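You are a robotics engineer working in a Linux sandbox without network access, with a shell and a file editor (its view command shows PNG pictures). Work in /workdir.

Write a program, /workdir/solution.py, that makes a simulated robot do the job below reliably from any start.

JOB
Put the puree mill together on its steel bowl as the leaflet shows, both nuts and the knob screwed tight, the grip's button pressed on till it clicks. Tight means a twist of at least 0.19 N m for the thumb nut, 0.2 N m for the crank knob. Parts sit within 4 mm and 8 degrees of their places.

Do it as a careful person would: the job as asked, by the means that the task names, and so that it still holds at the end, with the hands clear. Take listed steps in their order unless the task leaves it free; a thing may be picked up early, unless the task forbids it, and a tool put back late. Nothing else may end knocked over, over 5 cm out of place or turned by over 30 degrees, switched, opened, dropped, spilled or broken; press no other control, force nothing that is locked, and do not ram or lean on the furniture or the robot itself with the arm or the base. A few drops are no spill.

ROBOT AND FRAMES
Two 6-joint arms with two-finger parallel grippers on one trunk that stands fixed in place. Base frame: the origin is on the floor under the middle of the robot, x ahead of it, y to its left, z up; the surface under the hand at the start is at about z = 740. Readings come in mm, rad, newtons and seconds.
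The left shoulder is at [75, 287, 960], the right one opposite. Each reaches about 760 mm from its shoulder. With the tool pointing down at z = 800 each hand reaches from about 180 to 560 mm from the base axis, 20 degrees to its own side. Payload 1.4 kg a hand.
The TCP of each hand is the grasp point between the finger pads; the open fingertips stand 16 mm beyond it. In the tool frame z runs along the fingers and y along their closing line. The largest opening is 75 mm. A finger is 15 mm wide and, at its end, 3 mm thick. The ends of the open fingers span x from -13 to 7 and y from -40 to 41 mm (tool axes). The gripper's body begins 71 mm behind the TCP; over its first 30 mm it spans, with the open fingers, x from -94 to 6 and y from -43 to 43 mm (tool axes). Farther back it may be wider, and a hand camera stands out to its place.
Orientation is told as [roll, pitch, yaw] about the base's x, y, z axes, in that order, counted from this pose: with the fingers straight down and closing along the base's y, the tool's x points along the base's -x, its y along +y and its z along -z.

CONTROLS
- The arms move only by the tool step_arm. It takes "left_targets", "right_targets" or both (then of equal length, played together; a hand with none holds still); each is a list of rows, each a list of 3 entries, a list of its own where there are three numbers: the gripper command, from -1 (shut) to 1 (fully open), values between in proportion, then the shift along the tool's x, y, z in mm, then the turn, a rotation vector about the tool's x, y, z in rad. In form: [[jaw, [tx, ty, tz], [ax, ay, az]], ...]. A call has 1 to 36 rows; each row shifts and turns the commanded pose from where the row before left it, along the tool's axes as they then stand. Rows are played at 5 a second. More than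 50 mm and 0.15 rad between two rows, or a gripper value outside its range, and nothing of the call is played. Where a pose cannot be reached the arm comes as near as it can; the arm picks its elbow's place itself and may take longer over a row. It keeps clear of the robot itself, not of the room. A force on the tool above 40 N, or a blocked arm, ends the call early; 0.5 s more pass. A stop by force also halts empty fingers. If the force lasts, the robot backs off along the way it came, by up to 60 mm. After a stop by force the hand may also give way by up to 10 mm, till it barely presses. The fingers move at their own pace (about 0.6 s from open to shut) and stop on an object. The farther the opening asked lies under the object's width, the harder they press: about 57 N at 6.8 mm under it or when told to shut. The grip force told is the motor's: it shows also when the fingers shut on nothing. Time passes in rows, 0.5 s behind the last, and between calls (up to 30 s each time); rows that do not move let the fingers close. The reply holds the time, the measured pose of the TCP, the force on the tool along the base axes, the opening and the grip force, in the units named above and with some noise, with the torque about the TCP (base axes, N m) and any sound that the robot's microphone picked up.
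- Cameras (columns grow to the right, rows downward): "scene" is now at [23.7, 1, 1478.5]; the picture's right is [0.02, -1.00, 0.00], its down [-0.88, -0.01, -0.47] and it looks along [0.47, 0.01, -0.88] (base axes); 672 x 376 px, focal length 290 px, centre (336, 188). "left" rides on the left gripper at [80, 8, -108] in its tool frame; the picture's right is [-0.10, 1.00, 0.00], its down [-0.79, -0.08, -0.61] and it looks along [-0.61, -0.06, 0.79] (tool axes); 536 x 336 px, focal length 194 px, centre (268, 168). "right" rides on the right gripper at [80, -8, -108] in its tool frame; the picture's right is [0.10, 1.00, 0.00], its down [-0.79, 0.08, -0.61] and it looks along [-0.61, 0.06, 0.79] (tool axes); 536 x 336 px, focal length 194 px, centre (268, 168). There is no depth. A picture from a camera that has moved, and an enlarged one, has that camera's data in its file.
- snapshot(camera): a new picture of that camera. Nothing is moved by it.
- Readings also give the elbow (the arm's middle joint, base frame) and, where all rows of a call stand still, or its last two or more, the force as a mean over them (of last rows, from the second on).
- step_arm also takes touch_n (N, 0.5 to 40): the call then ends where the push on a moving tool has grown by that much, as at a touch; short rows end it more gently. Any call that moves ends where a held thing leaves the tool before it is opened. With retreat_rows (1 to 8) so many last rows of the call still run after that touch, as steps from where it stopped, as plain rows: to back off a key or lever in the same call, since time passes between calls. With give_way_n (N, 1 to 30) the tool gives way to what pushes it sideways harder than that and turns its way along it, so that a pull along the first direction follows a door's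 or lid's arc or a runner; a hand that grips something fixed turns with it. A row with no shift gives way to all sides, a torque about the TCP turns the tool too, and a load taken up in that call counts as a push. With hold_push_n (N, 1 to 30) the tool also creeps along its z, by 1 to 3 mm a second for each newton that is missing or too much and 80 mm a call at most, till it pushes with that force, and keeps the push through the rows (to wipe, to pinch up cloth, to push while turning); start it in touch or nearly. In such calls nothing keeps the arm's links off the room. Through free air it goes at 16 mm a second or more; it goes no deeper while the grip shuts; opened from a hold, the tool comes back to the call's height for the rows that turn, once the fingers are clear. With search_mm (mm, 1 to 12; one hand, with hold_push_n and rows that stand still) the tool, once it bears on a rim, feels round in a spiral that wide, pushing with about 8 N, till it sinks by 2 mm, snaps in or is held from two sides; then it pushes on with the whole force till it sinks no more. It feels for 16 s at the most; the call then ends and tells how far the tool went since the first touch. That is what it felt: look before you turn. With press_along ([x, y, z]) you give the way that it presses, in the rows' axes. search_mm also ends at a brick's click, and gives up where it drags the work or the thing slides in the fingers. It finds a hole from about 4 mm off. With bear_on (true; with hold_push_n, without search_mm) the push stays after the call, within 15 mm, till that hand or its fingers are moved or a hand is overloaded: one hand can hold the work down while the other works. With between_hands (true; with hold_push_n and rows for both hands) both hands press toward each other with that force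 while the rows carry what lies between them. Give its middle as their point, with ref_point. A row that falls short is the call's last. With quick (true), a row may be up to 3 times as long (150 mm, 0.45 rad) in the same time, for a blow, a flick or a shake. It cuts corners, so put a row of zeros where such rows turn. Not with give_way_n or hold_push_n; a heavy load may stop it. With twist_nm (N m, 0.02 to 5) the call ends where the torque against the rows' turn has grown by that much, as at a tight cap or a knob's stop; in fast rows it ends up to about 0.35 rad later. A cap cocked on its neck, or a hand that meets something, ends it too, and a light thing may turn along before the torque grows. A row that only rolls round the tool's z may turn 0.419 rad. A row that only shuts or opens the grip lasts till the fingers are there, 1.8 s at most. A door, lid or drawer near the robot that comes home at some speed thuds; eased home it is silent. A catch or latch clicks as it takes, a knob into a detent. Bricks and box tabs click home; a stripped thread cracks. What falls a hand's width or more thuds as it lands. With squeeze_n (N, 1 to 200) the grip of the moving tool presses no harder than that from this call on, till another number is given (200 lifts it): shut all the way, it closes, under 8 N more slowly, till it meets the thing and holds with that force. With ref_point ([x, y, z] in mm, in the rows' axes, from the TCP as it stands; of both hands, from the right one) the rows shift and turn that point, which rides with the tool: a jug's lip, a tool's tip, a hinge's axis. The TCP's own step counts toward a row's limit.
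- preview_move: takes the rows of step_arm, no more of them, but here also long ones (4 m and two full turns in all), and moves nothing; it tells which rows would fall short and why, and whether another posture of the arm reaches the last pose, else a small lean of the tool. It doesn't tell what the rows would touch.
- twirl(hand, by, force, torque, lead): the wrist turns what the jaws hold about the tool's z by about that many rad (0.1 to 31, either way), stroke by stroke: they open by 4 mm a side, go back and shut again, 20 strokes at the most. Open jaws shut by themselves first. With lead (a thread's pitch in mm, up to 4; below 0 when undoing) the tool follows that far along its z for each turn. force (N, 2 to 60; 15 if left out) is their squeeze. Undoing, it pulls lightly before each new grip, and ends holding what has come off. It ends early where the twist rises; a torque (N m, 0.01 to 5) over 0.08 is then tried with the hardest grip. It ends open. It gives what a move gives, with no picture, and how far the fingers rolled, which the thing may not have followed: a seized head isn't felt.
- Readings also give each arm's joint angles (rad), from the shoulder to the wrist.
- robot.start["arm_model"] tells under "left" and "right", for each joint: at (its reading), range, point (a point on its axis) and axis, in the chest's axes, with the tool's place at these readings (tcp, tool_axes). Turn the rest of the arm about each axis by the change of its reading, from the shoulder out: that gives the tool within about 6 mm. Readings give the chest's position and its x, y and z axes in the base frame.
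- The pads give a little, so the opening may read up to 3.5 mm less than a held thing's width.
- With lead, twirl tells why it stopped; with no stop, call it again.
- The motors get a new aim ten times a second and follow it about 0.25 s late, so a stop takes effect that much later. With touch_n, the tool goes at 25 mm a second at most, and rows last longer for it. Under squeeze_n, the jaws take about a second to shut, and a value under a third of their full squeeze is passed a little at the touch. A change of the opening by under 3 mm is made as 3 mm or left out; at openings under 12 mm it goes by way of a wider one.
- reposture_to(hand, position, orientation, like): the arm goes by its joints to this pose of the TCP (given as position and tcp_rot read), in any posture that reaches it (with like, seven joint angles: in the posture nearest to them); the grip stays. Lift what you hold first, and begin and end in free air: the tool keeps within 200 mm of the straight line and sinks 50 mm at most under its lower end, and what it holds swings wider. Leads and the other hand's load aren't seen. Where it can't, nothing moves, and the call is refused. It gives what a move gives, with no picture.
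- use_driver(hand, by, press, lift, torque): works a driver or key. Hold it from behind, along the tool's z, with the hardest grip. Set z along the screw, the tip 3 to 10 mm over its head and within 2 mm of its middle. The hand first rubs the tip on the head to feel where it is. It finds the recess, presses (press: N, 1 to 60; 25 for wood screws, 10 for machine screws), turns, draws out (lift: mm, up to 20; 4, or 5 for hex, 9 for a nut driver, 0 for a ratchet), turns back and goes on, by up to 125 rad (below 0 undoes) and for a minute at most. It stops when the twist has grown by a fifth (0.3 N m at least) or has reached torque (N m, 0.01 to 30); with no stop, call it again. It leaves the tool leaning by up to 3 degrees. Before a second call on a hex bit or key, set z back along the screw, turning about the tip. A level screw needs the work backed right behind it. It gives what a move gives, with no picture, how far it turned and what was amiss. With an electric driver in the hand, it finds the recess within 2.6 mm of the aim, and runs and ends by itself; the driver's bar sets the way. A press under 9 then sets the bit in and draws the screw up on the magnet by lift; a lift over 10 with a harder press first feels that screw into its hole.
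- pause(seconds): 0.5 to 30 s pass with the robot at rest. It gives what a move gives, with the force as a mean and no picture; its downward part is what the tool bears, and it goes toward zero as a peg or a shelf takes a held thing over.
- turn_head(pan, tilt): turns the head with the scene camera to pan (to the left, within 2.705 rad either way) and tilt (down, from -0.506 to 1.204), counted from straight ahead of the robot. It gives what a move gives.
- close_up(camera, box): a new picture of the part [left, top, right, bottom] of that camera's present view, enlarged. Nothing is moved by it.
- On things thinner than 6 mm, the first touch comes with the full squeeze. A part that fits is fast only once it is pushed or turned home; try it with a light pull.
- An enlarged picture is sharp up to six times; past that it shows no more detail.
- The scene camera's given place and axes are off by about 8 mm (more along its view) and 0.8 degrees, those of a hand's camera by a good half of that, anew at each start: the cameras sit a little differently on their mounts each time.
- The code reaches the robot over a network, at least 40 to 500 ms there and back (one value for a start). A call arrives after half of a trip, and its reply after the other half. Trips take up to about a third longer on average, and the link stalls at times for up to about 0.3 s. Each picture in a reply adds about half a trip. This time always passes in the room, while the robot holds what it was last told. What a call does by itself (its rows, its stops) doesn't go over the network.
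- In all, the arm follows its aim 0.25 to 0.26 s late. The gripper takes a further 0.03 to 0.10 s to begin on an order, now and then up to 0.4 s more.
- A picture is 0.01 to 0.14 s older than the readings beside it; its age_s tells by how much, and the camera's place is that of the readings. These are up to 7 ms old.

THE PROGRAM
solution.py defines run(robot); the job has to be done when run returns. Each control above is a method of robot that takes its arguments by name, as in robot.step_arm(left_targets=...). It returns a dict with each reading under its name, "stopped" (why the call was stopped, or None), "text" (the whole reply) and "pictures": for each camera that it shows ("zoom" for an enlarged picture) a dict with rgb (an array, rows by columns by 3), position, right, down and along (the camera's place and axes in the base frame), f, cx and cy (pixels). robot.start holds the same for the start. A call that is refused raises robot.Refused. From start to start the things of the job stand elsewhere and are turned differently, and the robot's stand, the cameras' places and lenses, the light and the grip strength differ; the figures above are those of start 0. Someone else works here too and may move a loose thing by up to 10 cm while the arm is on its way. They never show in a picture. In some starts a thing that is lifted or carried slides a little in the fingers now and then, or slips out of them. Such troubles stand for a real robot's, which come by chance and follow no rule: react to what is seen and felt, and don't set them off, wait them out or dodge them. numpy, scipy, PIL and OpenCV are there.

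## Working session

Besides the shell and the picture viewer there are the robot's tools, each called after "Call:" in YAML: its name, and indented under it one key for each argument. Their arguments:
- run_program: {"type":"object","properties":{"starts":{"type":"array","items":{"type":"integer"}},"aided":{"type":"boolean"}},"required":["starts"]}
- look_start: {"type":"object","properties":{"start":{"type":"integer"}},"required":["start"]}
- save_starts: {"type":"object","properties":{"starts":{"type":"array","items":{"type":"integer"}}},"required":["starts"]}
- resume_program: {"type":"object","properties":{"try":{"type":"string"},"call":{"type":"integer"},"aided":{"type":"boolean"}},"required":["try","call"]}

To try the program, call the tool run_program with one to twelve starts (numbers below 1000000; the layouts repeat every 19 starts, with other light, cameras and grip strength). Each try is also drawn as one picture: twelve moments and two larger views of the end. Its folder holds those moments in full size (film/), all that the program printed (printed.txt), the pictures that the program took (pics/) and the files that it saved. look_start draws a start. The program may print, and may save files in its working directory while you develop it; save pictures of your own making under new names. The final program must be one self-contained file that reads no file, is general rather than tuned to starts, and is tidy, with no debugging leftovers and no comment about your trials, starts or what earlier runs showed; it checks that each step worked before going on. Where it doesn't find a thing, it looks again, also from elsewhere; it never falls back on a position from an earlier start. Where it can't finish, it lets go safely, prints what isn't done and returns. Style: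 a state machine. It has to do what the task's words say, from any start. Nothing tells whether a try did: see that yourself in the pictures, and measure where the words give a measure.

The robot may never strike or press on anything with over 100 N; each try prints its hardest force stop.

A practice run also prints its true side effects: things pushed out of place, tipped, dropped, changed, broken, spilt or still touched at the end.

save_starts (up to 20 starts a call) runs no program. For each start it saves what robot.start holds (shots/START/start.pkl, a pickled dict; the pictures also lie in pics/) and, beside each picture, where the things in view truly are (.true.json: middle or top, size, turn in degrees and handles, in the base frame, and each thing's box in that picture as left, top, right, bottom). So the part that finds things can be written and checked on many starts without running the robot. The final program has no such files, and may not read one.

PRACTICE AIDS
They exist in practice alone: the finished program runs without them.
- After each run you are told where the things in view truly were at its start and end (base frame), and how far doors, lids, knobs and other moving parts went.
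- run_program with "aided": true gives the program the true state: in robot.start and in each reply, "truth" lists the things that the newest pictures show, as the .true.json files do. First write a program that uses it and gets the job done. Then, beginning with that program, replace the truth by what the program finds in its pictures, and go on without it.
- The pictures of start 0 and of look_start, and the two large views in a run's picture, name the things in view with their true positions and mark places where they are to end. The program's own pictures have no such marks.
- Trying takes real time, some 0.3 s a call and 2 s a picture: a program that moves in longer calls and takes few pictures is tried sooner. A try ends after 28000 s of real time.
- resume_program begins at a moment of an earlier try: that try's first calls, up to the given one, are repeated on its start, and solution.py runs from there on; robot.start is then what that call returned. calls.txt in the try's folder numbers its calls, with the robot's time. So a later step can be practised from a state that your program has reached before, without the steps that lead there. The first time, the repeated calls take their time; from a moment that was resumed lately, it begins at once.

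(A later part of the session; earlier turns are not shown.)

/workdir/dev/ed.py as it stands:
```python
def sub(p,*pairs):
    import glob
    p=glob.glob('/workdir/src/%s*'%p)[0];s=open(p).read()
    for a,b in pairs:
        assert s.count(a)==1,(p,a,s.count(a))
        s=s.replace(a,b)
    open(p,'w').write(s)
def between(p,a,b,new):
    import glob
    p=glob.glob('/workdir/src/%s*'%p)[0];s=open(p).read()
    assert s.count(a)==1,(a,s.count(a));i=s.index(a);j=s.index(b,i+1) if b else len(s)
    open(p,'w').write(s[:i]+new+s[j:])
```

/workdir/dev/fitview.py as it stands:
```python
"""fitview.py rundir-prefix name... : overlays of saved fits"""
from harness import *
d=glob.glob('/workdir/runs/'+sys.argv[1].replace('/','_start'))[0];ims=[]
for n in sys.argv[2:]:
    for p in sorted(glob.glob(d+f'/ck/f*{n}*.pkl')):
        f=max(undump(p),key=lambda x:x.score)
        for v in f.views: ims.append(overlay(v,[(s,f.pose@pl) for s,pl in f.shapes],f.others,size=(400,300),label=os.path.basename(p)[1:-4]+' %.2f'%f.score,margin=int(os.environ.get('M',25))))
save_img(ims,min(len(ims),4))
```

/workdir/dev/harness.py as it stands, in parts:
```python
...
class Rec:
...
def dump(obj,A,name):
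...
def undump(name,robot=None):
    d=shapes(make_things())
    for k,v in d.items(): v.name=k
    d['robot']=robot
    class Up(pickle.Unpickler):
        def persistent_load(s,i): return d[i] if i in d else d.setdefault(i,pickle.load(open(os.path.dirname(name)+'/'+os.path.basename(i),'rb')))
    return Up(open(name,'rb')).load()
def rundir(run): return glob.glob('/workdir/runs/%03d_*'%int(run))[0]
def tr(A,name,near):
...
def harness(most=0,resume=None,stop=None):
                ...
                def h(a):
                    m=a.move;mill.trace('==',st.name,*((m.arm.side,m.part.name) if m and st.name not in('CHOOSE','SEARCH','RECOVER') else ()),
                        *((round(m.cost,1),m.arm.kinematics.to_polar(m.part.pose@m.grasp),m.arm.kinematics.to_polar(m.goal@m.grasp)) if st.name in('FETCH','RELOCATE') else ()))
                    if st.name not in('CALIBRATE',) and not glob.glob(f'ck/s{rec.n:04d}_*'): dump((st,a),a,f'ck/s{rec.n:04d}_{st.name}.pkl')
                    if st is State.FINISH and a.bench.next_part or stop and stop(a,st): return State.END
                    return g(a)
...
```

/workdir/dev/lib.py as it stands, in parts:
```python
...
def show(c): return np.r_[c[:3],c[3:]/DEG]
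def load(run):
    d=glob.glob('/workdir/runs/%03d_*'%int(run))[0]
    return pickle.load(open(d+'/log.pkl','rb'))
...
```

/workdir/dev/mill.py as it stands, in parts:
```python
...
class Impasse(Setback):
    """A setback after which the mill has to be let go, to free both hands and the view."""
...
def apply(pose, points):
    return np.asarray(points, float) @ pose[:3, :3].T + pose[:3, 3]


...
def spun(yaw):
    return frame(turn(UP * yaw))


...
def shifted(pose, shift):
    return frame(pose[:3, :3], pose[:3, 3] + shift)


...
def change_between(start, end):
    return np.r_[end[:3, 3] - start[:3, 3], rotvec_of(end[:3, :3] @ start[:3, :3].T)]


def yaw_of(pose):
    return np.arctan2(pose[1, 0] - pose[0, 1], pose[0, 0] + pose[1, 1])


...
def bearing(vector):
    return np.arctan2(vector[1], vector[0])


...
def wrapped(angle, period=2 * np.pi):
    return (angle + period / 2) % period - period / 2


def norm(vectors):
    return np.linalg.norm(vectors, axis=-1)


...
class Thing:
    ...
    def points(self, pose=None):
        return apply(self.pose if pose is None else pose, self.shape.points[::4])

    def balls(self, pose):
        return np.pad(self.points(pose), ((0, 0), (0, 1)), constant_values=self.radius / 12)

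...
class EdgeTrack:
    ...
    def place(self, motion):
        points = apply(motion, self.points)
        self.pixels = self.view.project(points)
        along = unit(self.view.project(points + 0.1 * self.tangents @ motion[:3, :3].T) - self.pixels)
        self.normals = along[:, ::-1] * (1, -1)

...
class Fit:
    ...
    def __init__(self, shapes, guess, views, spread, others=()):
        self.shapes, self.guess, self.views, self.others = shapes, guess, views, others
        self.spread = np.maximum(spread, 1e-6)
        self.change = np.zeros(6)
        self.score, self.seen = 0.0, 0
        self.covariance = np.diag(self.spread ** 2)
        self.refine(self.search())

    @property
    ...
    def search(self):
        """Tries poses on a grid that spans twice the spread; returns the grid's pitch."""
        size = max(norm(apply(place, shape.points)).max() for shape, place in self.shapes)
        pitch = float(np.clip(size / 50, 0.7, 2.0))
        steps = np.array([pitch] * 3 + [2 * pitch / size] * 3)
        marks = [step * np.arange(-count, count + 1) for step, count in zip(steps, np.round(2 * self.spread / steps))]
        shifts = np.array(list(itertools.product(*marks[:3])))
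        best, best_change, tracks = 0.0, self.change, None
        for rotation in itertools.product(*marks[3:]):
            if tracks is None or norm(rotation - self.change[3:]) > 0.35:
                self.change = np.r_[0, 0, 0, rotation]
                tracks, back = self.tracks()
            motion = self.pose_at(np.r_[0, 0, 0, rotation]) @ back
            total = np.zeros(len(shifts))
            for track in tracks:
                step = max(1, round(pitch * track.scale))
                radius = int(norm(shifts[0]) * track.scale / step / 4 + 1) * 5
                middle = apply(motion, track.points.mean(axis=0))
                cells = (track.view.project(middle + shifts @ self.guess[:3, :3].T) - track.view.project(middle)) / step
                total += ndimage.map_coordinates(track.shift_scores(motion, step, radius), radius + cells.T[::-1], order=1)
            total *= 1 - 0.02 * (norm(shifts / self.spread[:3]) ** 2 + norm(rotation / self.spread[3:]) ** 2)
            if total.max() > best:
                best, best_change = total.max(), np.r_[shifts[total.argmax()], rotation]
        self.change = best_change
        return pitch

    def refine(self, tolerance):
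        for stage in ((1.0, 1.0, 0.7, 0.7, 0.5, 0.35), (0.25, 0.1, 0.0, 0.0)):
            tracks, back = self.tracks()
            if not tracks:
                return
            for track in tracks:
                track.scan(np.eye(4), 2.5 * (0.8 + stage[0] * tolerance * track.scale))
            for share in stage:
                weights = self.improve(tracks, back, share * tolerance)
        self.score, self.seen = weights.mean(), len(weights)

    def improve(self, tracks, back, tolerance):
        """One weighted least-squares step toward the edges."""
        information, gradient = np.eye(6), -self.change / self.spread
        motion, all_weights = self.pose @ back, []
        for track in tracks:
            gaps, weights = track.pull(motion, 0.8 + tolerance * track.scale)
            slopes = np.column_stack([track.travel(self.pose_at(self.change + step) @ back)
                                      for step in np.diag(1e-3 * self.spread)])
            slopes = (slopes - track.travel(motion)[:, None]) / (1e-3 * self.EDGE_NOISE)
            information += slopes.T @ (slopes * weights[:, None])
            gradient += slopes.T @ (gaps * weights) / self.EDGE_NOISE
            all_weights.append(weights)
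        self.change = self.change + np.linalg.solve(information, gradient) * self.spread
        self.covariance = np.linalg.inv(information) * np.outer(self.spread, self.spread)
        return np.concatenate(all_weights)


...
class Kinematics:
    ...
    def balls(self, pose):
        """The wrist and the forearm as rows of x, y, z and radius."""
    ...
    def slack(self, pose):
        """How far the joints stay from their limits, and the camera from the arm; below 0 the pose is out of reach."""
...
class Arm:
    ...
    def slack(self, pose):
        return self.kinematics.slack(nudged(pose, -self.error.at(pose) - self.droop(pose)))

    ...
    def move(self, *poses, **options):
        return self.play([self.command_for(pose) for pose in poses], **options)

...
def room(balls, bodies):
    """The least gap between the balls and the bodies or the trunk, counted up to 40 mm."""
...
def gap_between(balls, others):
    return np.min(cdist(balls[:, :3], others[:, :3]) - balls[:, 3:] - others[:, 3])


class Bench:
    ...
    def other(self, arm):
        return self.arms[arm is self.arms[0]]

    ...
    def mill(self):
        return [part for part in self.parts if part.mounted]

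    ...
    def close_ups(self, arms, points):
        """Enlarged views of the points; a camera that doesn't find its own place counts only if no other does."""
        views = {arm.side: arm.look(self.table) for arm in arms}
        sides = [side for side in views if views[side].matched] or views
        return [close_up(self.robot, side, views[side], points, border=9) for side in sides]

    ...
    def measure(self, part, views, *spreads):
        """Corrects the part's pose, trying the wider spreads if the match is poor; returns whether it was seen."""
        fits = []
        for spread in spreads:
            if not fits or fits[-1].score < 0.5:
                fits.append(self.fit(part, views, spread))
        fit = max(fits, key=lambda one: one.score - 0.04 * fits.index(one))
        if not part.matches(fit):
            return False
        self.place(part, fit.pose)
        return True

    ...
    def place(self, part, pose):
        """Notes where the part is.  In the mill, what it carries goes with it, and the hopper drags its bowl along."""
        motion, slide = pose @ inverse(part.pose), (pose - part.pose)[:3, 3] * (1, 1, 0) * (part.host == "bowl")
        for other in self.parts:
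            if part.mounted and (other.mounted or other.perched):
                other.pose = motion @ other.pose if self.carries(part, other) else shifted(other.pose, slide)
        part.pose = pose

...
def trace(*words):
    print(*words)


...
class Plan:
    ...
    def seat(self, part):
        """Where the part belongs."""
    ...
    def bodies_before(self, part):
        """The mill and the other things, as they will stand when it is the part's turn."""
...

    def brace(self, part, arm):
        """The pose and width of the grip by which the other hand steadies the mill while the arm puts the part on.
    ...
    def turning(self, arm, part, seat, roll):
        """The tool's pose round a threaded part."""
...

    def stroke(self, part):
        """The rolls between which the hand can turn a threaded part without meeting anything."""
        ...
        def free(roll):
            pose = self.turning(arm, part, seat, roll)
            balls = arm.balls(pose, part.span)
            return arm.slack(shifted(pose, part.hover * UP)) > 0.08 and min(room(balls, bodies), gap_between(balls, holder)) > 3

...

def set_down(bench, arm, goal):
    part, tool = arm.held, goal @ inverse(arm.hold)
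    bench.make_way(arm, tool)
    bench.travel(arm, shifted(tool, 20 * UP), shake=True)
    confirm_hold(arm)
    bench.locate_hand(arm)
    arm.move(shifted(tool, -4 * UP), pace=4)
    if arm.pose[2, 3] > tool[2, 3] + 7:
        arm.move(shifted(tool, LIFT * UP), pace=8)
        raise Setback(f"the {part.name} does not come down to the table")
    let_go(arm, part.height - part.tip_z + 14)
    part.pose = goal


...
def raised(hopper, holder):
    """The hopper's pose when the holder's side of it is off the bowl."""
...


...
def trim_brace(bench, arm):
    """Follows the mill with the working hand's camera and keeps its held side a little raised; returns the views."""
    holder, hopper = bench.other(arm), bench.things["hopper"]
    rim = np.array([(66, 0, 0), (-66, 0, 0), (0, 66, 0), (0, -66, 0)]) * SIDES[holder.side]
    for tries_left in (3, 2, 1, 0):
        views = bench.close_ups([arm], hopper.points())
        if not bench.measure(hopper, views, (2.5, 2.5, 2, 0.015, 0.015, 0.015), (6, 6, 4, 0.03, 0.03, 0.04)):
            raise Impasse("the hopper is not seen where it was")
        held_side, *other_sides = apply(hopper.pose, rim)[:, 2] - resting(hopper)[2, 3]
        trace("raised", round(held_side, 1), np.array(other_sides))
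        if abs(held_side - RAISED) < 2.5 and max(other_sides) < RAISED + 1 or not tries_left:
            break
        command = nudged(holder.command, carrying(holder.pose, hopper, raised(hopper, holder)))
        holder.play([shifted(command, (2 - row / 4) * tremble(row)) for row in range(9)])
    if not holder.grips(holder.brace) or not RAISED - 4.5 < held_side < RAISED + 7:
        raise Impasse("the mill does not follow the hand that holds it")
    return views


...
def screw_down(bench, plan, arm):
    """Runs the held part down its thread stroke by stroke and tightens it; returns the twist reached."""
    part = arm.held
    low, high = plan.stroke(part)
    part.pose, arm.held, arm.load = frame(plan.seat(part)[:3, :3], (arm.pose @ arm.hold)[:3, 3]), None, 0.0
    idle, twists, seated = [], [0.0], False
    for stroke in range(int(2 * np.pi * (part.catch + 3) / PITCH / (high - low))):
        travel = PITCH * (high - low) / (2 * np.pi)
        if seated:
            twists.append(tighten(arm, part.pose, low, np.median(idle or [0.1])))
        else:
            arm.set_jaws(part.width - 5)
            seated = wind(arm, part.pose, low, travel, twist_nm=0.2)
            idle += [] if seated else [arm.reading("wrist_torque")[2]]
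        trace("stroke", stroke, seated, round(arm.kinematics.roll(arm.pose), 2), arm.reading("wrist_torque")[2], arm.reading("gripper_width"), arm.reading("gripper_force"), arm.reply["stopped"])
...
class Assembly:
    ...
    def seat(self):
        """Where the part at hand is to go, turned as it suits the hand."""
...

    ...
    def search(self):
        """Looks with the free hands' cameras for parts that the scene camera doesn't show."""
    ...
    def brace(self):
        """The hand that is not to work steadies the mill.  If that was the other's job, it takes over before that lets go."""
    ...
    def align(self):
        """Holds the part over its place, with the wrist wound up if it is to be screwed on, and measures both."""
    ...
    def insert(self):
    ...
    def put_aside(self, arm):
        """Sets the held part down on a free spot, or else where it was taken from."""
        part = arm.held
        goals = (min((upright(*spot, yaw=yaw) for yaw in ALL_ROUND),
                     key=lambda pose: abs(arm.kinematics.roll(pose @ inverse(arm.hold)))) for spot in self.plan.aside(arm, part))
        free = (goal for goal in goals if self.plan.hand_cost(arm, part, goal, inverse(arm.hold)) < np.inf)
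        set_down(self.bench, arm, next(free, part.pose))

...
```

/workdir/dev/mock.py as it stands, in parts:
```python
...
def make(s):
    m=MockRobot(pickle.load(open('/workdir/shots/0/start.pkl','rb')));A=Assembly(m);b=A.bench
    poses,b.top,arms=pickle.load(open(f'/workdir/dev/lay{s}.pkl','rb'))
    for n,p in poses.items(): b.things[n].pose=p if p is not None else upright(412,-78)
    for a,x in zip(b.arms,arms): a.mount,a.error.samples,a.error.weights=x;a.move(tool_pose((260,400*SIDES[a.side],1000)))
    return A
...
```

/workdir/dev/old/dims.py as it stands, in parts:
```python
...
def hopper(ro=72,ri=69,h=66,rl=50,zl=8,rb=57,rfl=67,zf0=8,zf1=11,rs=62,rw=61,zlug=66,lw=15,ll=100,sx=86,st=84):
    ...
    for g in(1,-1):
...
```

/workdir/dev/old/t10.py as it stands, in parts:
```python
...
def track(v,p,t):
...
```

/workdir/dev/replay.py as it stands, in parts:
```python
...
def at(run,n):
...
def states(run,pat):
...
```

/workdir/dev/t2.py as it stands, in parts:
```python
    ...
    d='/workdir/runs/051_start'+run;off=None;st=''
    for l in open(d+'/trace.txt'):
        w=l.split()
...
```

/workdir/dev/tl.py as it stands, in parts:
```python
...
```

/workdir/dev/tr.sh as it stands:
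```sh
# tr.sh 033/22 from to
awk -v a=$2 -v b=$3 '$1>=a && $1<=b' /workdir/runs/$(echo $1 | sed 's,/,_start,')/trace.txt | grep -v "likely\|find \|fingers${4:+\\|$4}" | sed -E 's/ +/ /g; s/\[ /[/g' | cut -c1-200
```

```bash
cd /workdir/dev; ls ../runs/052_start112/ck | grep "f02[5-9].*hop"; sh tr.sh 052/112 262 276 "look\|grips\|settle" | cut -c1-170; M=5 python3 fitview.py 052/112 0265_hop 0268_hop 0271_hop 0274_hop; cat > /tmp/s.py <<'E'
import sys;sys.path.insert(0,'/workdir/dev')
from replay import *
for run in('052/117','052/101','052/110','051/110'):
    for n in states(run,'== SCREW .* (knob|left nut)'):
        st,A=at(run,n);P=A.plan;arm=A.move.arm;part=A.move.part;seat=P.seat(part);h=A.bench.other(arm)
        holder,bodies=h.balls(*P.brace(part,arm)),sum(P.bodies_before(part),[]);o=[]
        for roll in np.linspace(-1.85,1.85,13):
            pose=P.turning(arm,part,seat,roll);b=arm.balls(pose,part.span)
            o.append('%.2f/%.0f/%.0f'%(arm.slack(shifted(pose,part.hover*UP)),room(b,bodies),gap_between(b,holder)))
        print(run,part.name[:4],np.round(seat[:2,3]),*[x.replace('0.','.') for x in o])
E
python3 /tmp/s.py
```

```text
f0265_hopper.pkl
f0268_hopper.pkl
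f0271_hopper.pkl
f0274_hopper.pkl
f0288_hopper.pkl
f0291_hopper.pkl
265 663 measure hopper True [(0.49, 576), (0.76, 617)] [-3.23 -5.09 2.45 1.54 0.3 -0.6 ] [325.38 5.16 805.2 ] 73.9 T[326.0, 5.0] z[803.0, 891.0] yaw-106.0 tilt1
265 663 raised 5.8 [4.55 4.31 6.08]
268 668 measure hopper True [(0.44, 571), (0.45, 570)] [-0.26 1.33 -1.46 1.05 1.05 -1.32] [325.12 6.49 803.73] 72.6 T[326.0, 6.0] z[798.0, 891.0] yaw-106.0 tilt2
268 668 raised 3.6 [3.89 1.34 6.12]
271 672 measure hopper True [(0.36, 626), (0.41, 640)] [0.11 0.52 2.3 -2. -2.39 0.51] [325.23 7.01 806.04] 73.0 T[325.0, 9.0] z[796.0, 897.0] yaw-106.0 tilt4
271 672 raised 7.3 [4.81 6.95 5.12]
274 676 measure hopper True [(0.49, 588), (0.48, 587)] [0.5 -0.63 -0.62 -0.71 -0.27 0.94] [325.73 6.38 805.42] 74.0 T[326.0, 10.0] z[796.0, 898.0] yaw-106.0 tilt5
274 676 raised 7.3 [3.5 6.86 3.97]
052/117 left [328.  45.] .32/3/81 .38/3/61 .37/3/52 .35/5/52 .33/8/59 .32/7/55 .32/4/51 .33/3/58 .34/3/76 .35/3/96 .37/3/105 .39/3/101 .33/3/79
052/117 knob [345. -38.] .29/10/11 .27/6/12 .25/3/16 .22/3/7 .21/3/5 .19/3/-4 .19/2/-11 .20/-2/-22 .21/0/-26 .23/10/-21 .25/10/-24 .28/-0/-27 .29/-1/-20
052/101 left [309.  54.] .41/3/81 .44/3/64 .42/3/53 .41/5/51 .39/8/57 .38/7/57 .38/3/52 .39/3/57 .39/3/70 .41/3/91 .43/3/103 .44/3/105 .25/3/82
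052/101 knob [329. -31.] .28/10/13 .26/6/13 .24/3/16 .21/3/7 .19/3/6 .18/3/-5 .17/2/-12 .18/-2/-21 .19/1/-24 .21/11/-19 .23/9/-23 .26/-0/-25 .28/-1/-18
052/110 left [322.   8.] .37/3/79 .38/3/59 .36/4/51 .34/6/53 .32/9/61 .31/6/53 .31/3/51 .31/3/59 .33/3/80 .35/3/100 .37/3/105 .39/3/96 .27/3/75
052/110 knob [328. -78.] .34/9/13 .35/5/15 .33/4/17 .32/4/7 .30/3/6 .30/3/-7 .29/2/-17 .30/-1/-19 .31/3/-21 .32/12/-20 .34/5/-24 .35/0/-21 .33/-0/-17
051/110 left [311.   1.] .37/3/82 .39/3/64 .37/3/53 .35/5/51 .33/8/57 .32/7/57 .32/4/52 .33/3/56 .34/3/70 .36/3/90 .38/3/102 .40/3/106 .27/3/82
051/110 knob [322. -81.] .34/4/11 .35/3/12 .34/3/16 .33/2/8 .31/-2/5 .31/3/-2 .30/12/-8 .31/6/-19 .32/0/-27 .33/-0/-24 .34/4/-20 .36/3/-25 .33/3/-22
```

View /workdir/m.png

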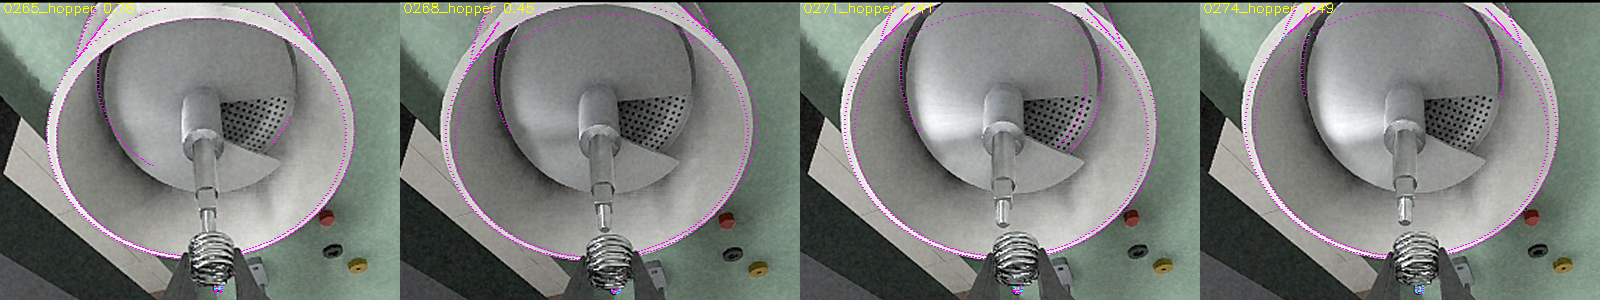

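```bash
cd /workdir/dev; cat > hb.py <<'E'
from harness import *
import re,copy
def restart(f,change,tol=1.0):
    g=copy.copy(f);g.change=change.copy();g.score=0;g.refine(tol);return g
rows=[];rng=np.random.default_rng(0)
for d in sys.argv[1:]:
    d='/workdir/runs/'+d.replace('/','_start');st={}
    for l in open(d+'/trace.txt'):
        w=l.split()
        if len(w)>5 and w[2]=='==': s=w[3][:3]+w[5][:4]
        if len(w)>4 and w[2:4]==['measure','hopper']: st[int(w[0])]=s
    for n,s in st.items():
        if s in('FEThopp','RELhopp') or s.startswith('SCR') and n%5: continue
        fs=undump(d+'/ck/f%04d_hopper.pkl'%n)
        if len(fs[0].views)>1: continue
        f=max(fs,key=lambda x:x.score);t=time.time();best=f
        for k in range(2):
            b0=best
            for c in np.vstack([np.eye(6)[:5],-np.eye(6)[:5]])*(2.5,2.5,4,.03,.03,0):
                g=restart(b0,b0.change+c,1.5)
                if g.score>best.score+.01: best=g
            if best is b0: break
        rows.append((d[-12:],n,s,f.score,best.score,best.pose))
        if best.score>f.score+.04 or best.score<.58: print(d[-12:],n,s,'%.2f %.2f'%(f.score,best.score),f.seen,show(change_between(f.pose,best.pose)),'%.1fs'%(time.time()-t))
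print(len(rows));pickle.dump(rows,open('/tmp/hb_%s.pkl'%sys.argv[1][-3:],'wb'))
E
python3 hb.py 052/112 052/110 051/113 > a.txt 2>&1 & python3 hb.py 052/117 052/101 > b.txt 2>&1; wait; cat a.txt b.txt | sed -E 's/ +/ /g'
```

```text
052_start112 196 ALIdisc 0.63 0.70 707 [-0.07 -0.11 -0.08 -0.07 0.12 1.77] 6.1s
052_start112 268 ALIspri 0.45 0.79 570 [-0.23 -1. -0.68 -2.73 -0.95 1.66] 5.0s
052_start112 271 ALIspri 0.41 0.74 640 [-0.21 -0.38 -0.59 -2.98 0.37 0.37] 5.4s
052_start112 274 ALIspri 0.49 0.78 588 [ 0.08 0.7 -0.18 -2.47 1.18 -0.22] 5.1s
052_start112 288 CHEspri 0.55 0.76 613 [ 0.4 0.94 -0.15 -1.9 1.53 -0.65] 4.1s
052_start112 291 CHEspri 0.54 0.74 595 [ 0.26 0.54 -0.29 -2.28 1.41 -0.25] 4.1s
052_start110 235 ALIdisc 0.40 0.71 574 [ 0.08 0.88 0.28 2.62 -1.51 0.88] 5.2s
052_start110 238 ALIdisc 0.40 0.74 527 [ 0.08 0.31 1.53 2.59 -1.78 0.96] 5.8s
052_start110 252 CHEdisc 0.52 0.75 633 [-0.2 0.98 0.11 -1.86 0.33 0.41] 5.1s
052_start110 265 ALIpadd 0.64 0.68 738 [-0.18 0.97 0.33 1.03 0.09 0.63] 4.6s
052_start110 300 ALIspri 0.58 0.73 664 [-0.27 0.47 0.1 0.78 0.53 0.08] 5.2s
052_start110 342 ALIcoll 0.62 0.69 835 [-0.21 -0.13 0.2 -0.09 0.17 0.18] 4.1s
052_start110 511 ALIrigh 0.74 0.78 557 [ 0.07 -0.04 0.01 0.04 -0.02 -2. ] 5.7s
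052_start110 665 SCRknob 0.78 0.83 442 [-0.03 0.04 0.02 0.05 0.03 0.01] 3.9s
051_start113 264 ALIspri 0.52 0.77 675 [-0.67 1.07 0.72 2.37 1.15 -0.07] 5.6s
051_start113 366 ALIleft 0.89 0.93 360 [-0.04 -0.01 0.03 -0.04 0.03 -1.7 ] 2.5s
051_start113 368 ALIleft 0.65 0.83 61 [-0.06 0. -0. 0. -0.01 -0.25] 1.7s
051_start113 496 ALIrigh 0.77 0.82 420 [ 0.4 -0.51 0.28 0.01 -0.35 2.54] 6.0s
051_start113 673 ALIcran 0.75 0.82 596 [-0.01 0.01 -0.01 0.04 -0.02 -1.95] 5.3s
051_start113 785 SCRknob 0.76 0.82 429 [-0.15 0.14 0.06 0.13 0.19 -1.61] 4.0s
051_start113 877 CHEknob 0.78 0.83 470 [ 0.02 0.07 -0.04 0.06 0.02 -1.56] 3.6s
99
052_start117 227 ALIdisc 0.29 0.66 508 [-0.08 0.39 1.87 -2.27 -1.04 -0.33] 5.9s
052_start117 726 ALIknob 0.52 0.85 368 [-1.38 -0.58 1.34 -1.74 0.64 -0.51] 4.3s
052_start101 289 ALIspri 0.51 0.74 667 [-0.49 0.81 0.43 1.75 0.95 -0.28] 5.4s
052_start101 569 CHEleft 0.73 0.78 623 [-0.01 -0.02 -0. -0.04 0.06 1.43] 6.7s
052_start101 729 ALIknob 0.77 0.87 397 [-1.06 0.85 0.4 0.78 0.94 0.16] 4.1s
77
```

```bash
cd /workdir/dev; python3 - <<'E'
from ed import *
sub('40',('''        self.covariance = np.diag(self.spread ** 2)
        self.refine(self.search())
''','''        self.size = max(norm(apply(place, shape.points)).max() for shape, place in shapes)
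        self.pitch = float(np.clip(self.size / 50, 0.7, 2.0))
        self.refine(self.search())
        while self.size > 50 and min(self.spread[3:5]) > 0.01 and 0.1 < self.score < 0.64 and self.retry_tilted():
            pass
'''),
('''        """Tries poses on a grid that spans twice the spread; returns the grid's pitch."""
        size = max(norm(apply(place, shape.points)).max() for shape, place in self.shapes)
        pitch = float(np.clip(size / 50, 0.7, 2.0))
        steps = np.array([pitch] * 3 + [2 * pitch / size] * 3)
''','''        """The best change on a grid that spans twice the spread."""
        steps = np.array([self.pitch] * 3 + [2 * self.pitch / self.size] * 3)
'''),('round(pitch * track.scale)','round(self.pitch * track.scale)'),
('''        self.change = best_change
        return pitch

    def refine(self, tolerance):
        for stage''','''        return best_change

    def retry_tilted(self):
        """Starts again from tilted poses, since a fit can settle on a neighbouring edge; returns whether that helped."""
        outcomes = [(self.score, self.seen, self.change)]
        for start in self.change + 0.04 * np.vstack([np.eye(6)[3:5], -np.eye(6)[3:5]]):
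            self.refine(start)
            if self.score > outcomes[0][0] + 0.04:
                outcomes.append((self.score, self.seen, self.change))
        self.score, self.seen, self.change = max(outcomes, key=lambda outcome: outcome[0])
        return len(outcomes) > 1

    def refine(self, start):
        self.change = start
        for stage'''),('stage[0] * tolerance * track.scale','stage[0] * self.pitch * track.scale'),('share * tolerance)','share * self.pitch)'),
('''        self.covariance = np.linalg.inv(information) * np.outer(self.spread, self.spread)
''',''))
E
grep -n covariance ../src/*.py; cat > hb2.py <<'E'
from harness import *
rows=pickle.load(open('/tmp/hb_%s.pkl'%sys.argv[1],'rb'));T=[]
for d,n,s,old,best,pose in rows:
    f=undump('/workdir/runs/'+d+'/ck/f%04d_hopper.pkl'%n)[0];t=time.time()
    g0=f.guess@spun(yaw_of(pose)-yaw_of(f.guess))
    fits=[]
    for sp in ((2.5,2.5,2,.015,.015,.003),(6,6,4,.03,.03,.003)):
        if not fits or fits[-1].score<.6: fits.append(Fit(f.shapes,g0,f.views,sp,f.others))
    g=max(fits,key=lambda o:o.score-.04*fits.index(o));T.append(time.time()-t);c=change_between(pose,g.pose)
    if g.score<best-.05 or norm(c[3:])>.7*DEG or norm(c[:3])>1: print(d,n,s,'%.2f %.2f'%(old,best),[round(float(x.score),2) for x in fits],show(c))
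print(len(T),np.mean(T),np.max(T))
E
python3 hb2.py 112 > a.txt 2>&1 & python3 hb2.py 117 > b.txt 2>&1; wait; cat a.txt b.txt | sed -E 's/ +/ /g'
```

```text
052_start110 265 ALIpadd 0.64 0.68 [0.66] [ 0.15 -0.86 -0.26 -0.85 -0.05 -0.41]
052_start110 508 ALIrigh 0.77 0.79 [0.67] [ 0.06 -0.02 0.01 0. -0.08 -0.03]
052_start110 665 SCRknob 0.78 0.83 [0.78] [ 0.02 -0.05 -0.01 -0.06 -0.02 -0.02]
051_start113 368 ALIleft 0.65 0.83 [0.84] [ 0.73 0.06 -1.34 -0.59 0.24 -0.01]
99 0.6589167045824456 3.977752685546875
052_start101 732 ALIknob 0.78 0.80 [0.77] [ 1.03 -0.54 -0.44 -0.43 -0.91 -0.06]
77 0.4920380579960811 1.999297857284546
```

```bash
cd /workdir/dev; python3 - <<'E'
from ed import *
sub('60',('if not fits or fits[-1].score < 0.5:','if not fits or fits[-1].score < (0.5 if part.colour == "steel" else 0.6):'))
sub('70',('''            return arm.slack(shifted(pose, part.hover * UP)) > 0.08 and min(room(balls, bodies), gap_between(balls, holder)) > 3''',
'''            gap = min(room(balls + (0, 0, 2.5, 0), bodies), gap_between(balls, holder))
            return gap > 3 and arm.slack(shifted(pose, part.hover * UP)) > 0.08'''))
sub('80',('''    """Follows the mill with the working hand's camera and keeps its held side a little raised; returns the views."""
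''','''    """Follows the mill with the working hand's camera and keeps its held side a little raised; returns the views.

    The lugs are mostly hidden, so their direction is taken from the fingers that hold the mill.
    """
'''),('''        views = bench.close_ups([arm], hopper.points())
        if not bench.measure(hopper, views, (2.5, 2.5, 2, 0.015, 0.015, 0.015), (6, 6, 4, 0.03, 0.03, 0.04)):
''','''        bench.place(hopper, hopper.pose @ spun(wrapped(bearing(holder.pose[:3, 1]) - bearing(hopper.pose[:3, 1]), np.pi)))
        views = bench.close_ups([arm], hopper.points())
        if not bench.measure(hopper, views, (2.5, 2.5, 2, 0.015, 0.015, 0.003), (6, 6, 4, 0.03, 0.03, 0.003)):
'''),('''for row in range(9)])
    if not holder''','''for row in range(9)])
        bench.place(hopper, raised(hopper, holder))
    if not holder'''),
('def set_down(bench, arm, goal):','def set_down(bench, arm, goal, leeway=7):'),('tool[2, 3] + 7:','tool[2, 3] + leeway:'),
('''    low, high = plan.stroke(part)
''','''    low, high = plan.stroke(part)
    if high - low < 0.3:
        raise Impasse(f"there is no room to turn the {part.name}")
'''))
sub('90',('next(free, part.pose))','next(free, part.pose), leeway=18)'))
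E
cd ..; for r in 101 110 117; do awk '/ == /{s=$4" "$6} s ~ /INSERT/ && /down|stuck|short|dab/{ if(s!=p)printf "\n%s: ",s; p=s; if($3=="down")printf "%s ",$5; else if($3=="dab") printf "dab "; else printf "%s%.0f ",substr($3,1,2),$4}' runs/052_start$r/trace.txt | tr '\n' '|' | sed 's/INSERT //g'; echo; done; grep -h "check " runs/052*/trace.txt | sed -E 's/ +/ /g' | cut -d' ' -f4- | sort | awk '{printf "%s; ",$0}' | cut -c1-1800
```

```text
|hopper: sh9 |disc: sh14 |paddle: 25.1 13.2 0.5 |spring: 40.9 29.9 3.5 st3 -0.8 |collar: 22.9 10.2 0.2 |bar: 16.2 7.5 0.0 |left: 5.9 5.6 |right: 5.7 5.7 |crank: 16.1 11.5 st12 -0.2 |knob: 6.6 6.5 |grip: 34.5 23.2 -0.7 |button: dab 
|hopper: sh8 |disc: sh13 |paddle: 22.5 10.1 1.6 st2 |spring: 38.6 28.0 1.3 -0.3 |collar: 22.1 10.1 0.7 |bar: 16.0 4.9 -1.3 |left: 7.6 5.4 |right: 11.8 st12 st12 6.0 |crank: 17.9 7.5 -2.0 |knob: 6.2 5.9 |grip: 31.1 17.9 -1.3 |button: dab 
|hopper: sh6 |disc: sh12 |paddle: 25.0 13.6 0.9 |spring: 38.6 25.3 0.8 |collar: 22.3 8.7 -0.2 |bar: 16.2 7.7 0.8 |left: 6.2 6.0 |right: 11.4 st12 st12 st11 4.8 |crank: 16.0 3.7 -1.2 |knob: 13.0 st13 st13 7.8 st8 |grip: 34.4 22.7 -0.8 |button: dab 
bar [ 0.35 -0.9 -0.69] 0.1 -0.0; bar [-0.18 -0.09 0.37] 0.2 -0.3; bar [0.04 0.16 0.47] 0.1 0.5; bowl [ 2.84 -0.92 -0. ] 0.0 0.0; bowl [-0.9 -2.44 -0. ] 0.0 -0.0; bowl [-1.32 -1.95 0. ] 0.0 0.0; bowl [-2.49 2.65 -0. ] 0.0 -0.0; button [-0.14 2.43 -0.25] 1.1 -0.0; button [-0.25 0.86 0.27] 0.4 0.0; button [-0.34 1.09 0.29] 0.2 0.0; collar [ 0.14 -0.18 -0.01] 0.2 0.0; collar [ 0.33 -0.23 0.43] 0.3 0.0; collar [-0.17 0.18 0.66] 0.4 0.0; collar [-1.46 -0.69 0.44] 0.2 -0.0; crank [ 0.1 -0.15 0.54] 3.4 -0.1; crank [ 0.47 -0.52 0.49] 3.5 -0.5; crank [-0.36 -0.35 0.71] 3.5 -0.8; disc [ 0.59 -0.61 0.19] 0.1 0.0; disc [ 1.07 -0.32 0.15] 0.4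 0.0; disc [-0.33 0.25 0.18] 1.9 0.0; disc [0.37 0.05 0.22] 0.1 0.0; grip [-0.22 1.33 0.52] 0.2 -0.0; grip [-1.06 0.66 0.22] 0.2 -0.0; grip [0.78 1.14 0.53] 0.1 0.0; knob [-0.21 0.34 0.29] 0.4 0.0; knob [-0.35 -0.42 -0.25] 0.2 -0.0; knob [-0.68 -0.29 0.09] 0.2 0.0; left nut [-0.69 0.33 -1.06] 0.4 -0.0; left nut [-1.82 -0.44 0.21] 0.2 0.0; left nut [-2.47 -0.46 0.25] 0.1 -0.0; paddle [ 0.02 -0.15 0.96] 0.7 1.4; paddle [ 0.69 -0.29 0.22] 0.1 -0.3; paddle [0.07 0.26 0.62] 0.1 0.2; paddle [0.68 0.23 0.55] 0.4 -0.0; right nut [-0.29 -0.37 0.33] 0.1 -0.0; right nut [-0.6 -0.58 0.55] 0.3 -0.0; right nut [1.49 0.06 0.12] 0.3 -0.0; spring [ 1.43 -1.01 -3.65] 0.4 -0.0; spring [ 2.47 1.18 -1.09] 0.9 0.0; spring [0.02 0.53 1.09] 2.1 0.0; spring [0.72 0.88 1.37] 1.5 -0.0; 
```

```bash
cd /workdir/dev; cat > ../solution.py <<'E'
import sys; sys.path.insert(0,'/workdir/dev')
from harness import *
run=harness(most=9)
E
export GAP=1; python3 mock.py 23 24 > a.txt 2>&1 & python3 mock.py 27 28 > b.txt 2>&1; wait; cat a.txt b.txt | tr -d "'"; python3 - <<'E'
from replay import *
n=states('052/110','== ALIGN .* bar')[0];st,A=at('052/110',n);mill.trace=print;print(A.align())
E
```

```text
23 cpu75 t1290 [340. -30.] R:spring>395,-300 R:collar>440,-285 L:bar>395,345 L:lnut>395,285 R:rnut>410,-345 R:crank>350,-15 L:crank>395,450 R:grip>305,45 L:grip>440,285 R:button>305,45 L:button>335,285 {disc.r.insert/settle: 6, padd.r.insert/settle: 4, padd.r.insert/wd: 4, padd.r.release/let_go: 6, spri.r.insert/wd: 3, spri.r.release/let_go: 6, knob.r.insert/settle: 5, knob.r.insert/wd: 4, knob.r.screw/screw_down: -3, knob.r.screw/let_go: -2, grip.r.brace/take_brace: 4}
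24 cpu58 t1052 [350.  40.] R:rnut>380,-270 L:knob>410,300 R:grip>365,-315 R:spring>425,-255 {padd.r.insert/wd: -3, padd.r.release/let_go: -2, spri.r.insert/wd: 6, knob.l.insert/wd: -2, knob.l.screw/screw_down: -5, knob.l.screw/let_go: 0}
27 cpu80 t1257 [350. -80.] L:bar>410,330 L:lnut>395,270 R:knob>410,-300 R:rnut>365,-270 R:crank>365,-90 L:crank>395,450 R:grip>305,30 L:grip>440,270 R:button>305,30 L:button>335,270 L:collar>410,390 {spri.l.insert/wd: 6, coll.l.insert/wd: 6, knob.r.insert/settle: 4, knob.r.insert/wd: 4, knob.r.screw/screw_down: -3, knob.r.screw/let_go: -3, grip.r.brace/take_brace: 3}
28 cpu61 t1182 [350. -70.] R:rnut>395,-315 R:knob>470,-315 L:grip>395,300 R:spring>350,-270(c9 l46 r0.8,0.7) L:crank>470,360 R:button>320,45 L:button>395,360 L:lnut>350,330 {disc.r.insert/settle: 6, padd.r.insert/settle: 5, padd.r.insert/wd: 4, padd.r.release/let_go: 6, spri.r.insert/wd: 4, knob.r.insert/settle: 4, knob.r.insert/wd: 4, knob.r.screw/screw_down: -3, knob.r.screw/let_go: -3, grip.r.brace/take_brace: 3}
raised 6.6 [3.64 4.08 6.16]
raised 7.3 [1.83 4.19 4.93]
State.INSERT
```

Call:
run_program:
  starts: [118,119,122,123]
  aided: true

```text
start 118: the program ran to its end; ended at 2014 s after 1001 calls; force stops 0; side effects: none; picture: runs/053_start118/film.png
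truly, at the start (base frame, mm): mill bowl middle [567.0, -27.0, 777.0], turned -110.0 degrees; mill hopper middle [551.0, 203.0, 782.0], turned 89.0 degrees; sieve disc middle [581.0, -203.0, 757.0], turned -92.0 degrees; mill paddle middle [520.0, -352.0, 788.0], turned 8.0 degrees; mill spring middle [331.0, -21.0, 747.0], turned 127.0 degrees; thrust collar middle [370.0, -74.0, 743.0], turned -141.0 degrees; cross bar middle [358.0, 142.0, 757.0], turned -116.0 degrees; mill crank middle [412.0, -471.0, 767.0], turned -119.0 degrees; wooden grip middle [634.0, -325.0, 757.0], turned -91.0 degrees; thumb nut middle [359.0, -175.0, 747.0], turned 133.0 degrees; thumb nut middle [427.0, -127.0, 747.0], turned -128.0 degrees; crank knob middle [440.0, -215.0, 747.0], turned -134.0 degrees; grip button middle [488.0, -498.0, 747.0], turned -164.0 degrees; bar rest middle [358.0, 142.0, 747.0], turned -116.0 degrees
truly, at the end (base frame, mm): mill bowl middle [330.0, -27.0, 777.0], turned -92.0 degrees; mill hopper middle [329.0, -27.0, 842.0], turned 103.0 degrees; sieve disc middle [329.0, -28.0, 820.0], turned 6.0 degrees; mill paddle middle [329.0, -28.0, 854.0], turned -174.0 degrees; mill spring middle [328.0, -28.0, 851.0], turned 163.0 degrees; thrust collar middle [328.0, -28.0, 862.0], turned -152.0 degrees; cross bar middle [329.0, -28.0, 869.0], turned -78.0 degrees; mill crank middle [325.0, -4.0, 905.0], turned 101.0 degrees; wooden grip middle [320.0, 21.0, 907.0], turned -53.0 degrees; thumb nut middle [348.0, -111.0, 879.0], turned -140.0 degrees; thumb nut middle [311.0, 57.0, 879.0], turned -3.0 degrees; crank knob middle [329.0, -28.0, 897.0], turned 96.0 degrees; grip button middle [320.0, 21.0, 931.0], turned -38.0 degrees
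[102 t225] Setback: the right nut is not seen where it was.
[567 t1257] The left nut is tightened with 0.34 N m.
[670 t1458] The right nut is tightened with 0.42 N m.
[917 t1846] The knob is tightened with 0.31 N m.
[982 t1981] The button clicked.
[1001 t2014] The mill is assembled.
end call 1001 t2014 mounted 13 cpu 208

start 119: the program ran to its end; ended at 1500 s after 837 calls; force stops 0; side effects: none; picture: runs/053_start119/film.png
truly, at the start (base frame, mm): mill bowl middle [465.0, 121.0, 777.0], turned -63.0 degrees; mill hopper middle [645.0, 412.0, 782.0], turned 93.0 degrees; sieve disc middle [558.0, -71.0, 757.0], turned 11.0 degrees; mill paddle middle [446.0, -348.0, 788.0], turned 165.0 degrees; mill spring middle [377.0, -90.0, 747.0], turned -67.0 degrees; thrust collar middle [276.0, 359.0, 743.0], turned -113.0 degrees; cross bar middle [347.0, 349.0, 757.0], turned -87.0 degrees; mill crank middle [344.0, -198.0, 767.0], turned 84.0 degrees; wooden grip middle [319.0, -86.0, 757.0], turned 74.0 degrees; thumb nut middle [338.0, 209.0, 747.0], turned -131.0 degrees; thumb nut middle [319.0, 18.0, 747.0], turned 122.0 degrees; crank knob middle [263.0, -34.0, 747.0], turned 150.0 degrees; grip button middle [325.0, -129.0, 747.0], turned -128.0 degrees; bar rest middle [347.0, 349.0, 747.0], turned -87.0 degrees
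truly, at the end (base frame, mm): mill bowl middle [324.0, 45.0, 777.0], turned -71.0 degrees; mill hopper middle [323.0, 45.0, 842.0], turned -106.0 degrees; sieve disc middle [324.0, 45.0, 820.0], turned 67.0 degrees; mill paddle middle [324.0, 45.0, 854.0], turned -22.0 degrees; mill spring middle [325.0, 45.0, 852.0], turned -26.0 degrees; thrust collar middle [324.0, 46.0, 862.0], turned -171.0 degrees; cross bar middle [324.0, 45.0, 869.0], turned 74.0 degrees; mill crank middle [317.0, 22.0, 905.0], turned -107.0 degrees; wooden grip middle [310.0, -3.0, 906.0], turned 168.0 degrees; thumb nut middle [347.0, 128.0, 879.0], turned -70.0 degrees; thumb nut middle [299.0, -37.0, 879.0], turned -157.0 degrees; crank knob middle [324.0, 45.0, 897.0], turned 140.0 degrees; grip button middle [310.0, -3.0, 931.0], turned -80.0 degrees; bar rest middle [347.0, 349.0, 747.0], turned -87.0 degrees
[31 t50] Setback: the right nut is not seen where it was.
[416 t838] The left nut is tightened with 0.34 N m.
[514 t1013] The right nut is tightened with 0.40 N m.
[750 t1343] The knob is tightened with 0.36 N m.
[818 t1470] The button clicked.
[837 t1500] The mill is assembled.
end call 837 t1500 mounted 13 cpu 151

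start 122: the program ran to its end; ended at 1820 s after 967 calls; force stops 0; side effects: none; picture: runs/053_start122/film.png
truly, at the start (base frame, mm): mill bowl middle [582.0, -39.0, 777.0], turned 88.0 degrees; mill hopper middle [575.0, 214.0, 782.0], turned -84.0 degrees; sieve disc middle [475.0, -218.0, 757.0], turned 13.0 degrees; mill paddle middle [439.0, -437.0, 788.0], turned -174.0 degrees; mill spring middle [355.0, 202.0, 747.0], turned 113.0 degrees; thrust collar middle [326.0, 81.0, 743.0], turned 178.0 degrees; cross bar middle [385.0, 54.0, 757.0], turned -96.0 degrees; mill crank middle [596.0, -191.0, 767.0], turned -60.0 degrees; wooden grip middle [361.0, -318.0, 757.0], turned 154.0 degrees; thumb nut middle [325.0, -209.0, 747.0], turned 104.0 degrees; thumb nut middle [310.0, -41.0, 747.0], turned -65.0 degrees; crank knob middle [438.0, -86.0, 747.0], turned 72.0 degrees; grip button middle [329.0, -388.0, 747.0], turned 163.0 degrees; bar rest middle [385.0, 54.0, 747.0], turned -96.0 degrees
truly, at the end (base frame, mm): mill bowl middle [333.0, -76.0, 777.0], turned 67.0 degrees; mill hopper middle [333.0, -77.0, 842.0], turned -84.0 degrees; sieve disc middle [333.0, -78.0, 820.0], turned 101.0 degrees; mill paddle middle [333.0, -78.0, 854.0], turned 176.0 degrees; mill spring middle [333.0, -78.0, 851.0], turned 36.0 degrees; thrust collar middle [333.0, -78.0, 862.0], turned -165.0 degrees; cross bar middle [333.0, -78.0, 869.0], turned -84.0 degrees; mill crank middle [332.0, -54.0, 905.0], turned 91.0 degrees; wooden grip middle [332.0, -28.0, 907.0], turned 159.0 degrees; thumb nut middle [341.0, -162.0, 879.0], turned -104.0 degrees; thumb nut middle [324.0, 9.0, 879.0], turned 93.0 degrees; crank knob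 middle [333.0, -78.0, 897.0], turned -123.0 degrees; grip button middle [331.0, -28.0, 931.0], turned 171.0 degrees
[102 t221] Setback: the crank does not come down to the table.
[539 t1133] The left nut is tightened with 0.31 N m.
[637 t1311] The right nut is tightened with 0.38 N m.
[882 t1660] The knob is tightened with 0.31 N m.
[948 t1789] The button clicked.
[967 t1820] The mill is assembled.
end call 967 t1820 mounted 13 cpu 199

start 123: the program ran to its end; ended at 1716 s after 895 calls; force stops 0; side effects: none; picture: runs/053_start123/film.png
truly, at the start (base frame, mm): mill bowl middle [508.0, -63.0, 777.0], turned -83.0 degrees; mill hopper middle [531.0, 159.0, 782.0], turned 93.0 degrees; sieve disc middle [600.0, -257.0, 757.0], turned -115.0 degrees; mill paddle middle [546.0, -513.0, 788.0], turned 34.0 degrees; mill spring middle [628.0, -108.0, 747.0], turned -126.0 degrees; thrust collar middle [415.0, -379.0, 743.0], turned 46.0 degrees; cross bar middle [387.0, 138.0, 757.0], turned -90.0 degrees; mill crank middle [432.0, -246.0, 767.0], turned -158.0 degrees; wooden grip middle [322.0, -188.0, 757.0], turned -75.0 degrees; thumb nut middle [329.0, -81.0, 747.0], turned 9.0 degrees; crank knob middle [369.0, -18.0, 747.0], turned 31.0 degrees; grip button middle [381.0, -434.0, 747.0], turned -64.0 degrees; bar rest middle [387.0, 138.0, 747.0], turned -90.0 degrees
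truly, at the end (base frame, mm): mill bowl middle [333.0, -68.0, 777.0], turned -79.0 degrees; mill hopper middle [333.0, -69.0, 842.0], turned 99.0 degrees; sieve disc middle [332.0, -70.0, 820.0], turned -22.0 degrees; mill paddle middle [332.0, -70.0, 854.0], turned 180.0 degrees; mill spring middle [332.0, -70.0, 852.0], turned -55.0 degrees; thrust collar middle [332.0, -70.0, 862.0], turned 61.0 degrees; cross bar middle [333.0, -70.0, 869.0], turned -81.0 degrees; mill crank middle [330.0, -46.0, 905.0], turned 95.0 degrees; wooden grip middle [329.0, -20.0, 907.0], turned -88.0 degrees; thumb nut middle [345.0, -154.0, 879.0], turned 55.0 degrees; thumb nut middle [320.0, 16.0, 879.0], turned 162.0 degrees; crank knob middle [332.0, -70.0, 897.0], turned -163.0 degrees; grip button middle [328.0, -20.0, 931.0], turned 5.0 degrees
[469 t1006] The left nut is tightened with 0.35 N m.
[566 t1192] The right nut is tightened with 0.32 N m.
[809 t1551] The knob is tightened with 0.35 N m.
[876 t1686] The button clicked.
[895 t1716] The mill is assembled.
end call 895 t1716 mounted 13 cpu 243
```

```bash
cd /workdir; cp -r src dev/src_053; ls runs/053_start122; sh dev/tr.sh 053/122 88 108 "grips" | cut -c1-170; python3 dev/tl.py 053/122 94 108 "mill crank" | cut -c1-150
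```

```text
calls.txt
ck
film
film.png
log.pkl
pics
printed.txt
solution.py
trace.txt
90 187 == CHOOSE
90 187 == RELOCATE right crank 2.9 [548.94 0.16 779.06 -0.42 0. -0.42 -0. ] [395.72 0.55 779.06 0.23 0. -0.42 0. ]
93 201 look right 462 [-0.02 -1.73 1.69 0.31 0.33 0.17]
94 201 measure crank True [(0.7, 405)] [0.06 0.13 0. 0. 0. -0.02] [581.11 -170.75 740. ] -60.2 T[596.0, -191.0] z[740.0, 794.0] yaw-60.0 tilt0
96 206 look right 545 [0.56 -0.36 0.46 0.06 -0.07 0.07]
96 206 settle [1.12 -0.13 1.47 -0. -0. 0. ]
100 217 look right 326 [-0.29 -2.2 -0.92 -0.48 -0.07 -0.02]
102 221 ## Setback: the crank does not come down to the table.
102 221 == RECOVER
104 228 look right 665 [0.71 -0.34 1.69 0.38 -0.01 0.16]
95 206.5 r 22 [ 607.2 -210.6  781.6] F [ 1.4  0.4 -0.5] 24.6   crank[596, -191, 767] y-60 t0
97 207.8 r 1 [ 607.6 -210.9  781.7] F [ 1.5  0.4 -0.2] 6.7   crank[596, -191, 767] y-60 t0
98 209.4 r 5 [ 606.2 -211.1  800.9] F [-2.1  0.2 -1. ] 6.6   crank[595, -192, 773] y-60 t10
99 217.1 r 35 [403.3 -89.7 801.3] F [-0.2 -0.8 -0.5] 6.4   crank[378, -91, 773] y0 t10
101 219.4 r 7 [408.7 -85.5 791.4] F [-1.9 -2.1  8.3] 6.4   crank[382, -88, 767] y-1 t0
102 220.8 r 4 [400.  -91.3 799.9] F [-0.8 -0.6 -1.9] 6.4   crank[371, -94, 776] y-1 t3
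103 227.8 r 31 [ 568.4 -385.6  797.3] F [-0.5 -0.1 -1. ] 6.4   crank[555, -363, 775] y-61 t2
105 229.9 r 6 [ 576.3 -387.3  789.9] F [0.8 0.2 3.4] 6.4   crank[565, -366, 767] y-61 t1
106 231.3 r 4 [ 576.9 -388.2  790.5] F [-0.3 -0.4  0.5] 6.4   crank[565, -366, 767] y-61 t1
107 232.3 r 1 [ 576.9 -388.3  790.6] F [-0.2  0.2 -0.4] 25.5   crank[565, -366, 767] y-61 t0
108 233.7 r 4 [ 575.4 -387.9  831.1] F [-1.7  0.5 -0.7] 25.5   crank[565, -366, 767] y-61 t0
```

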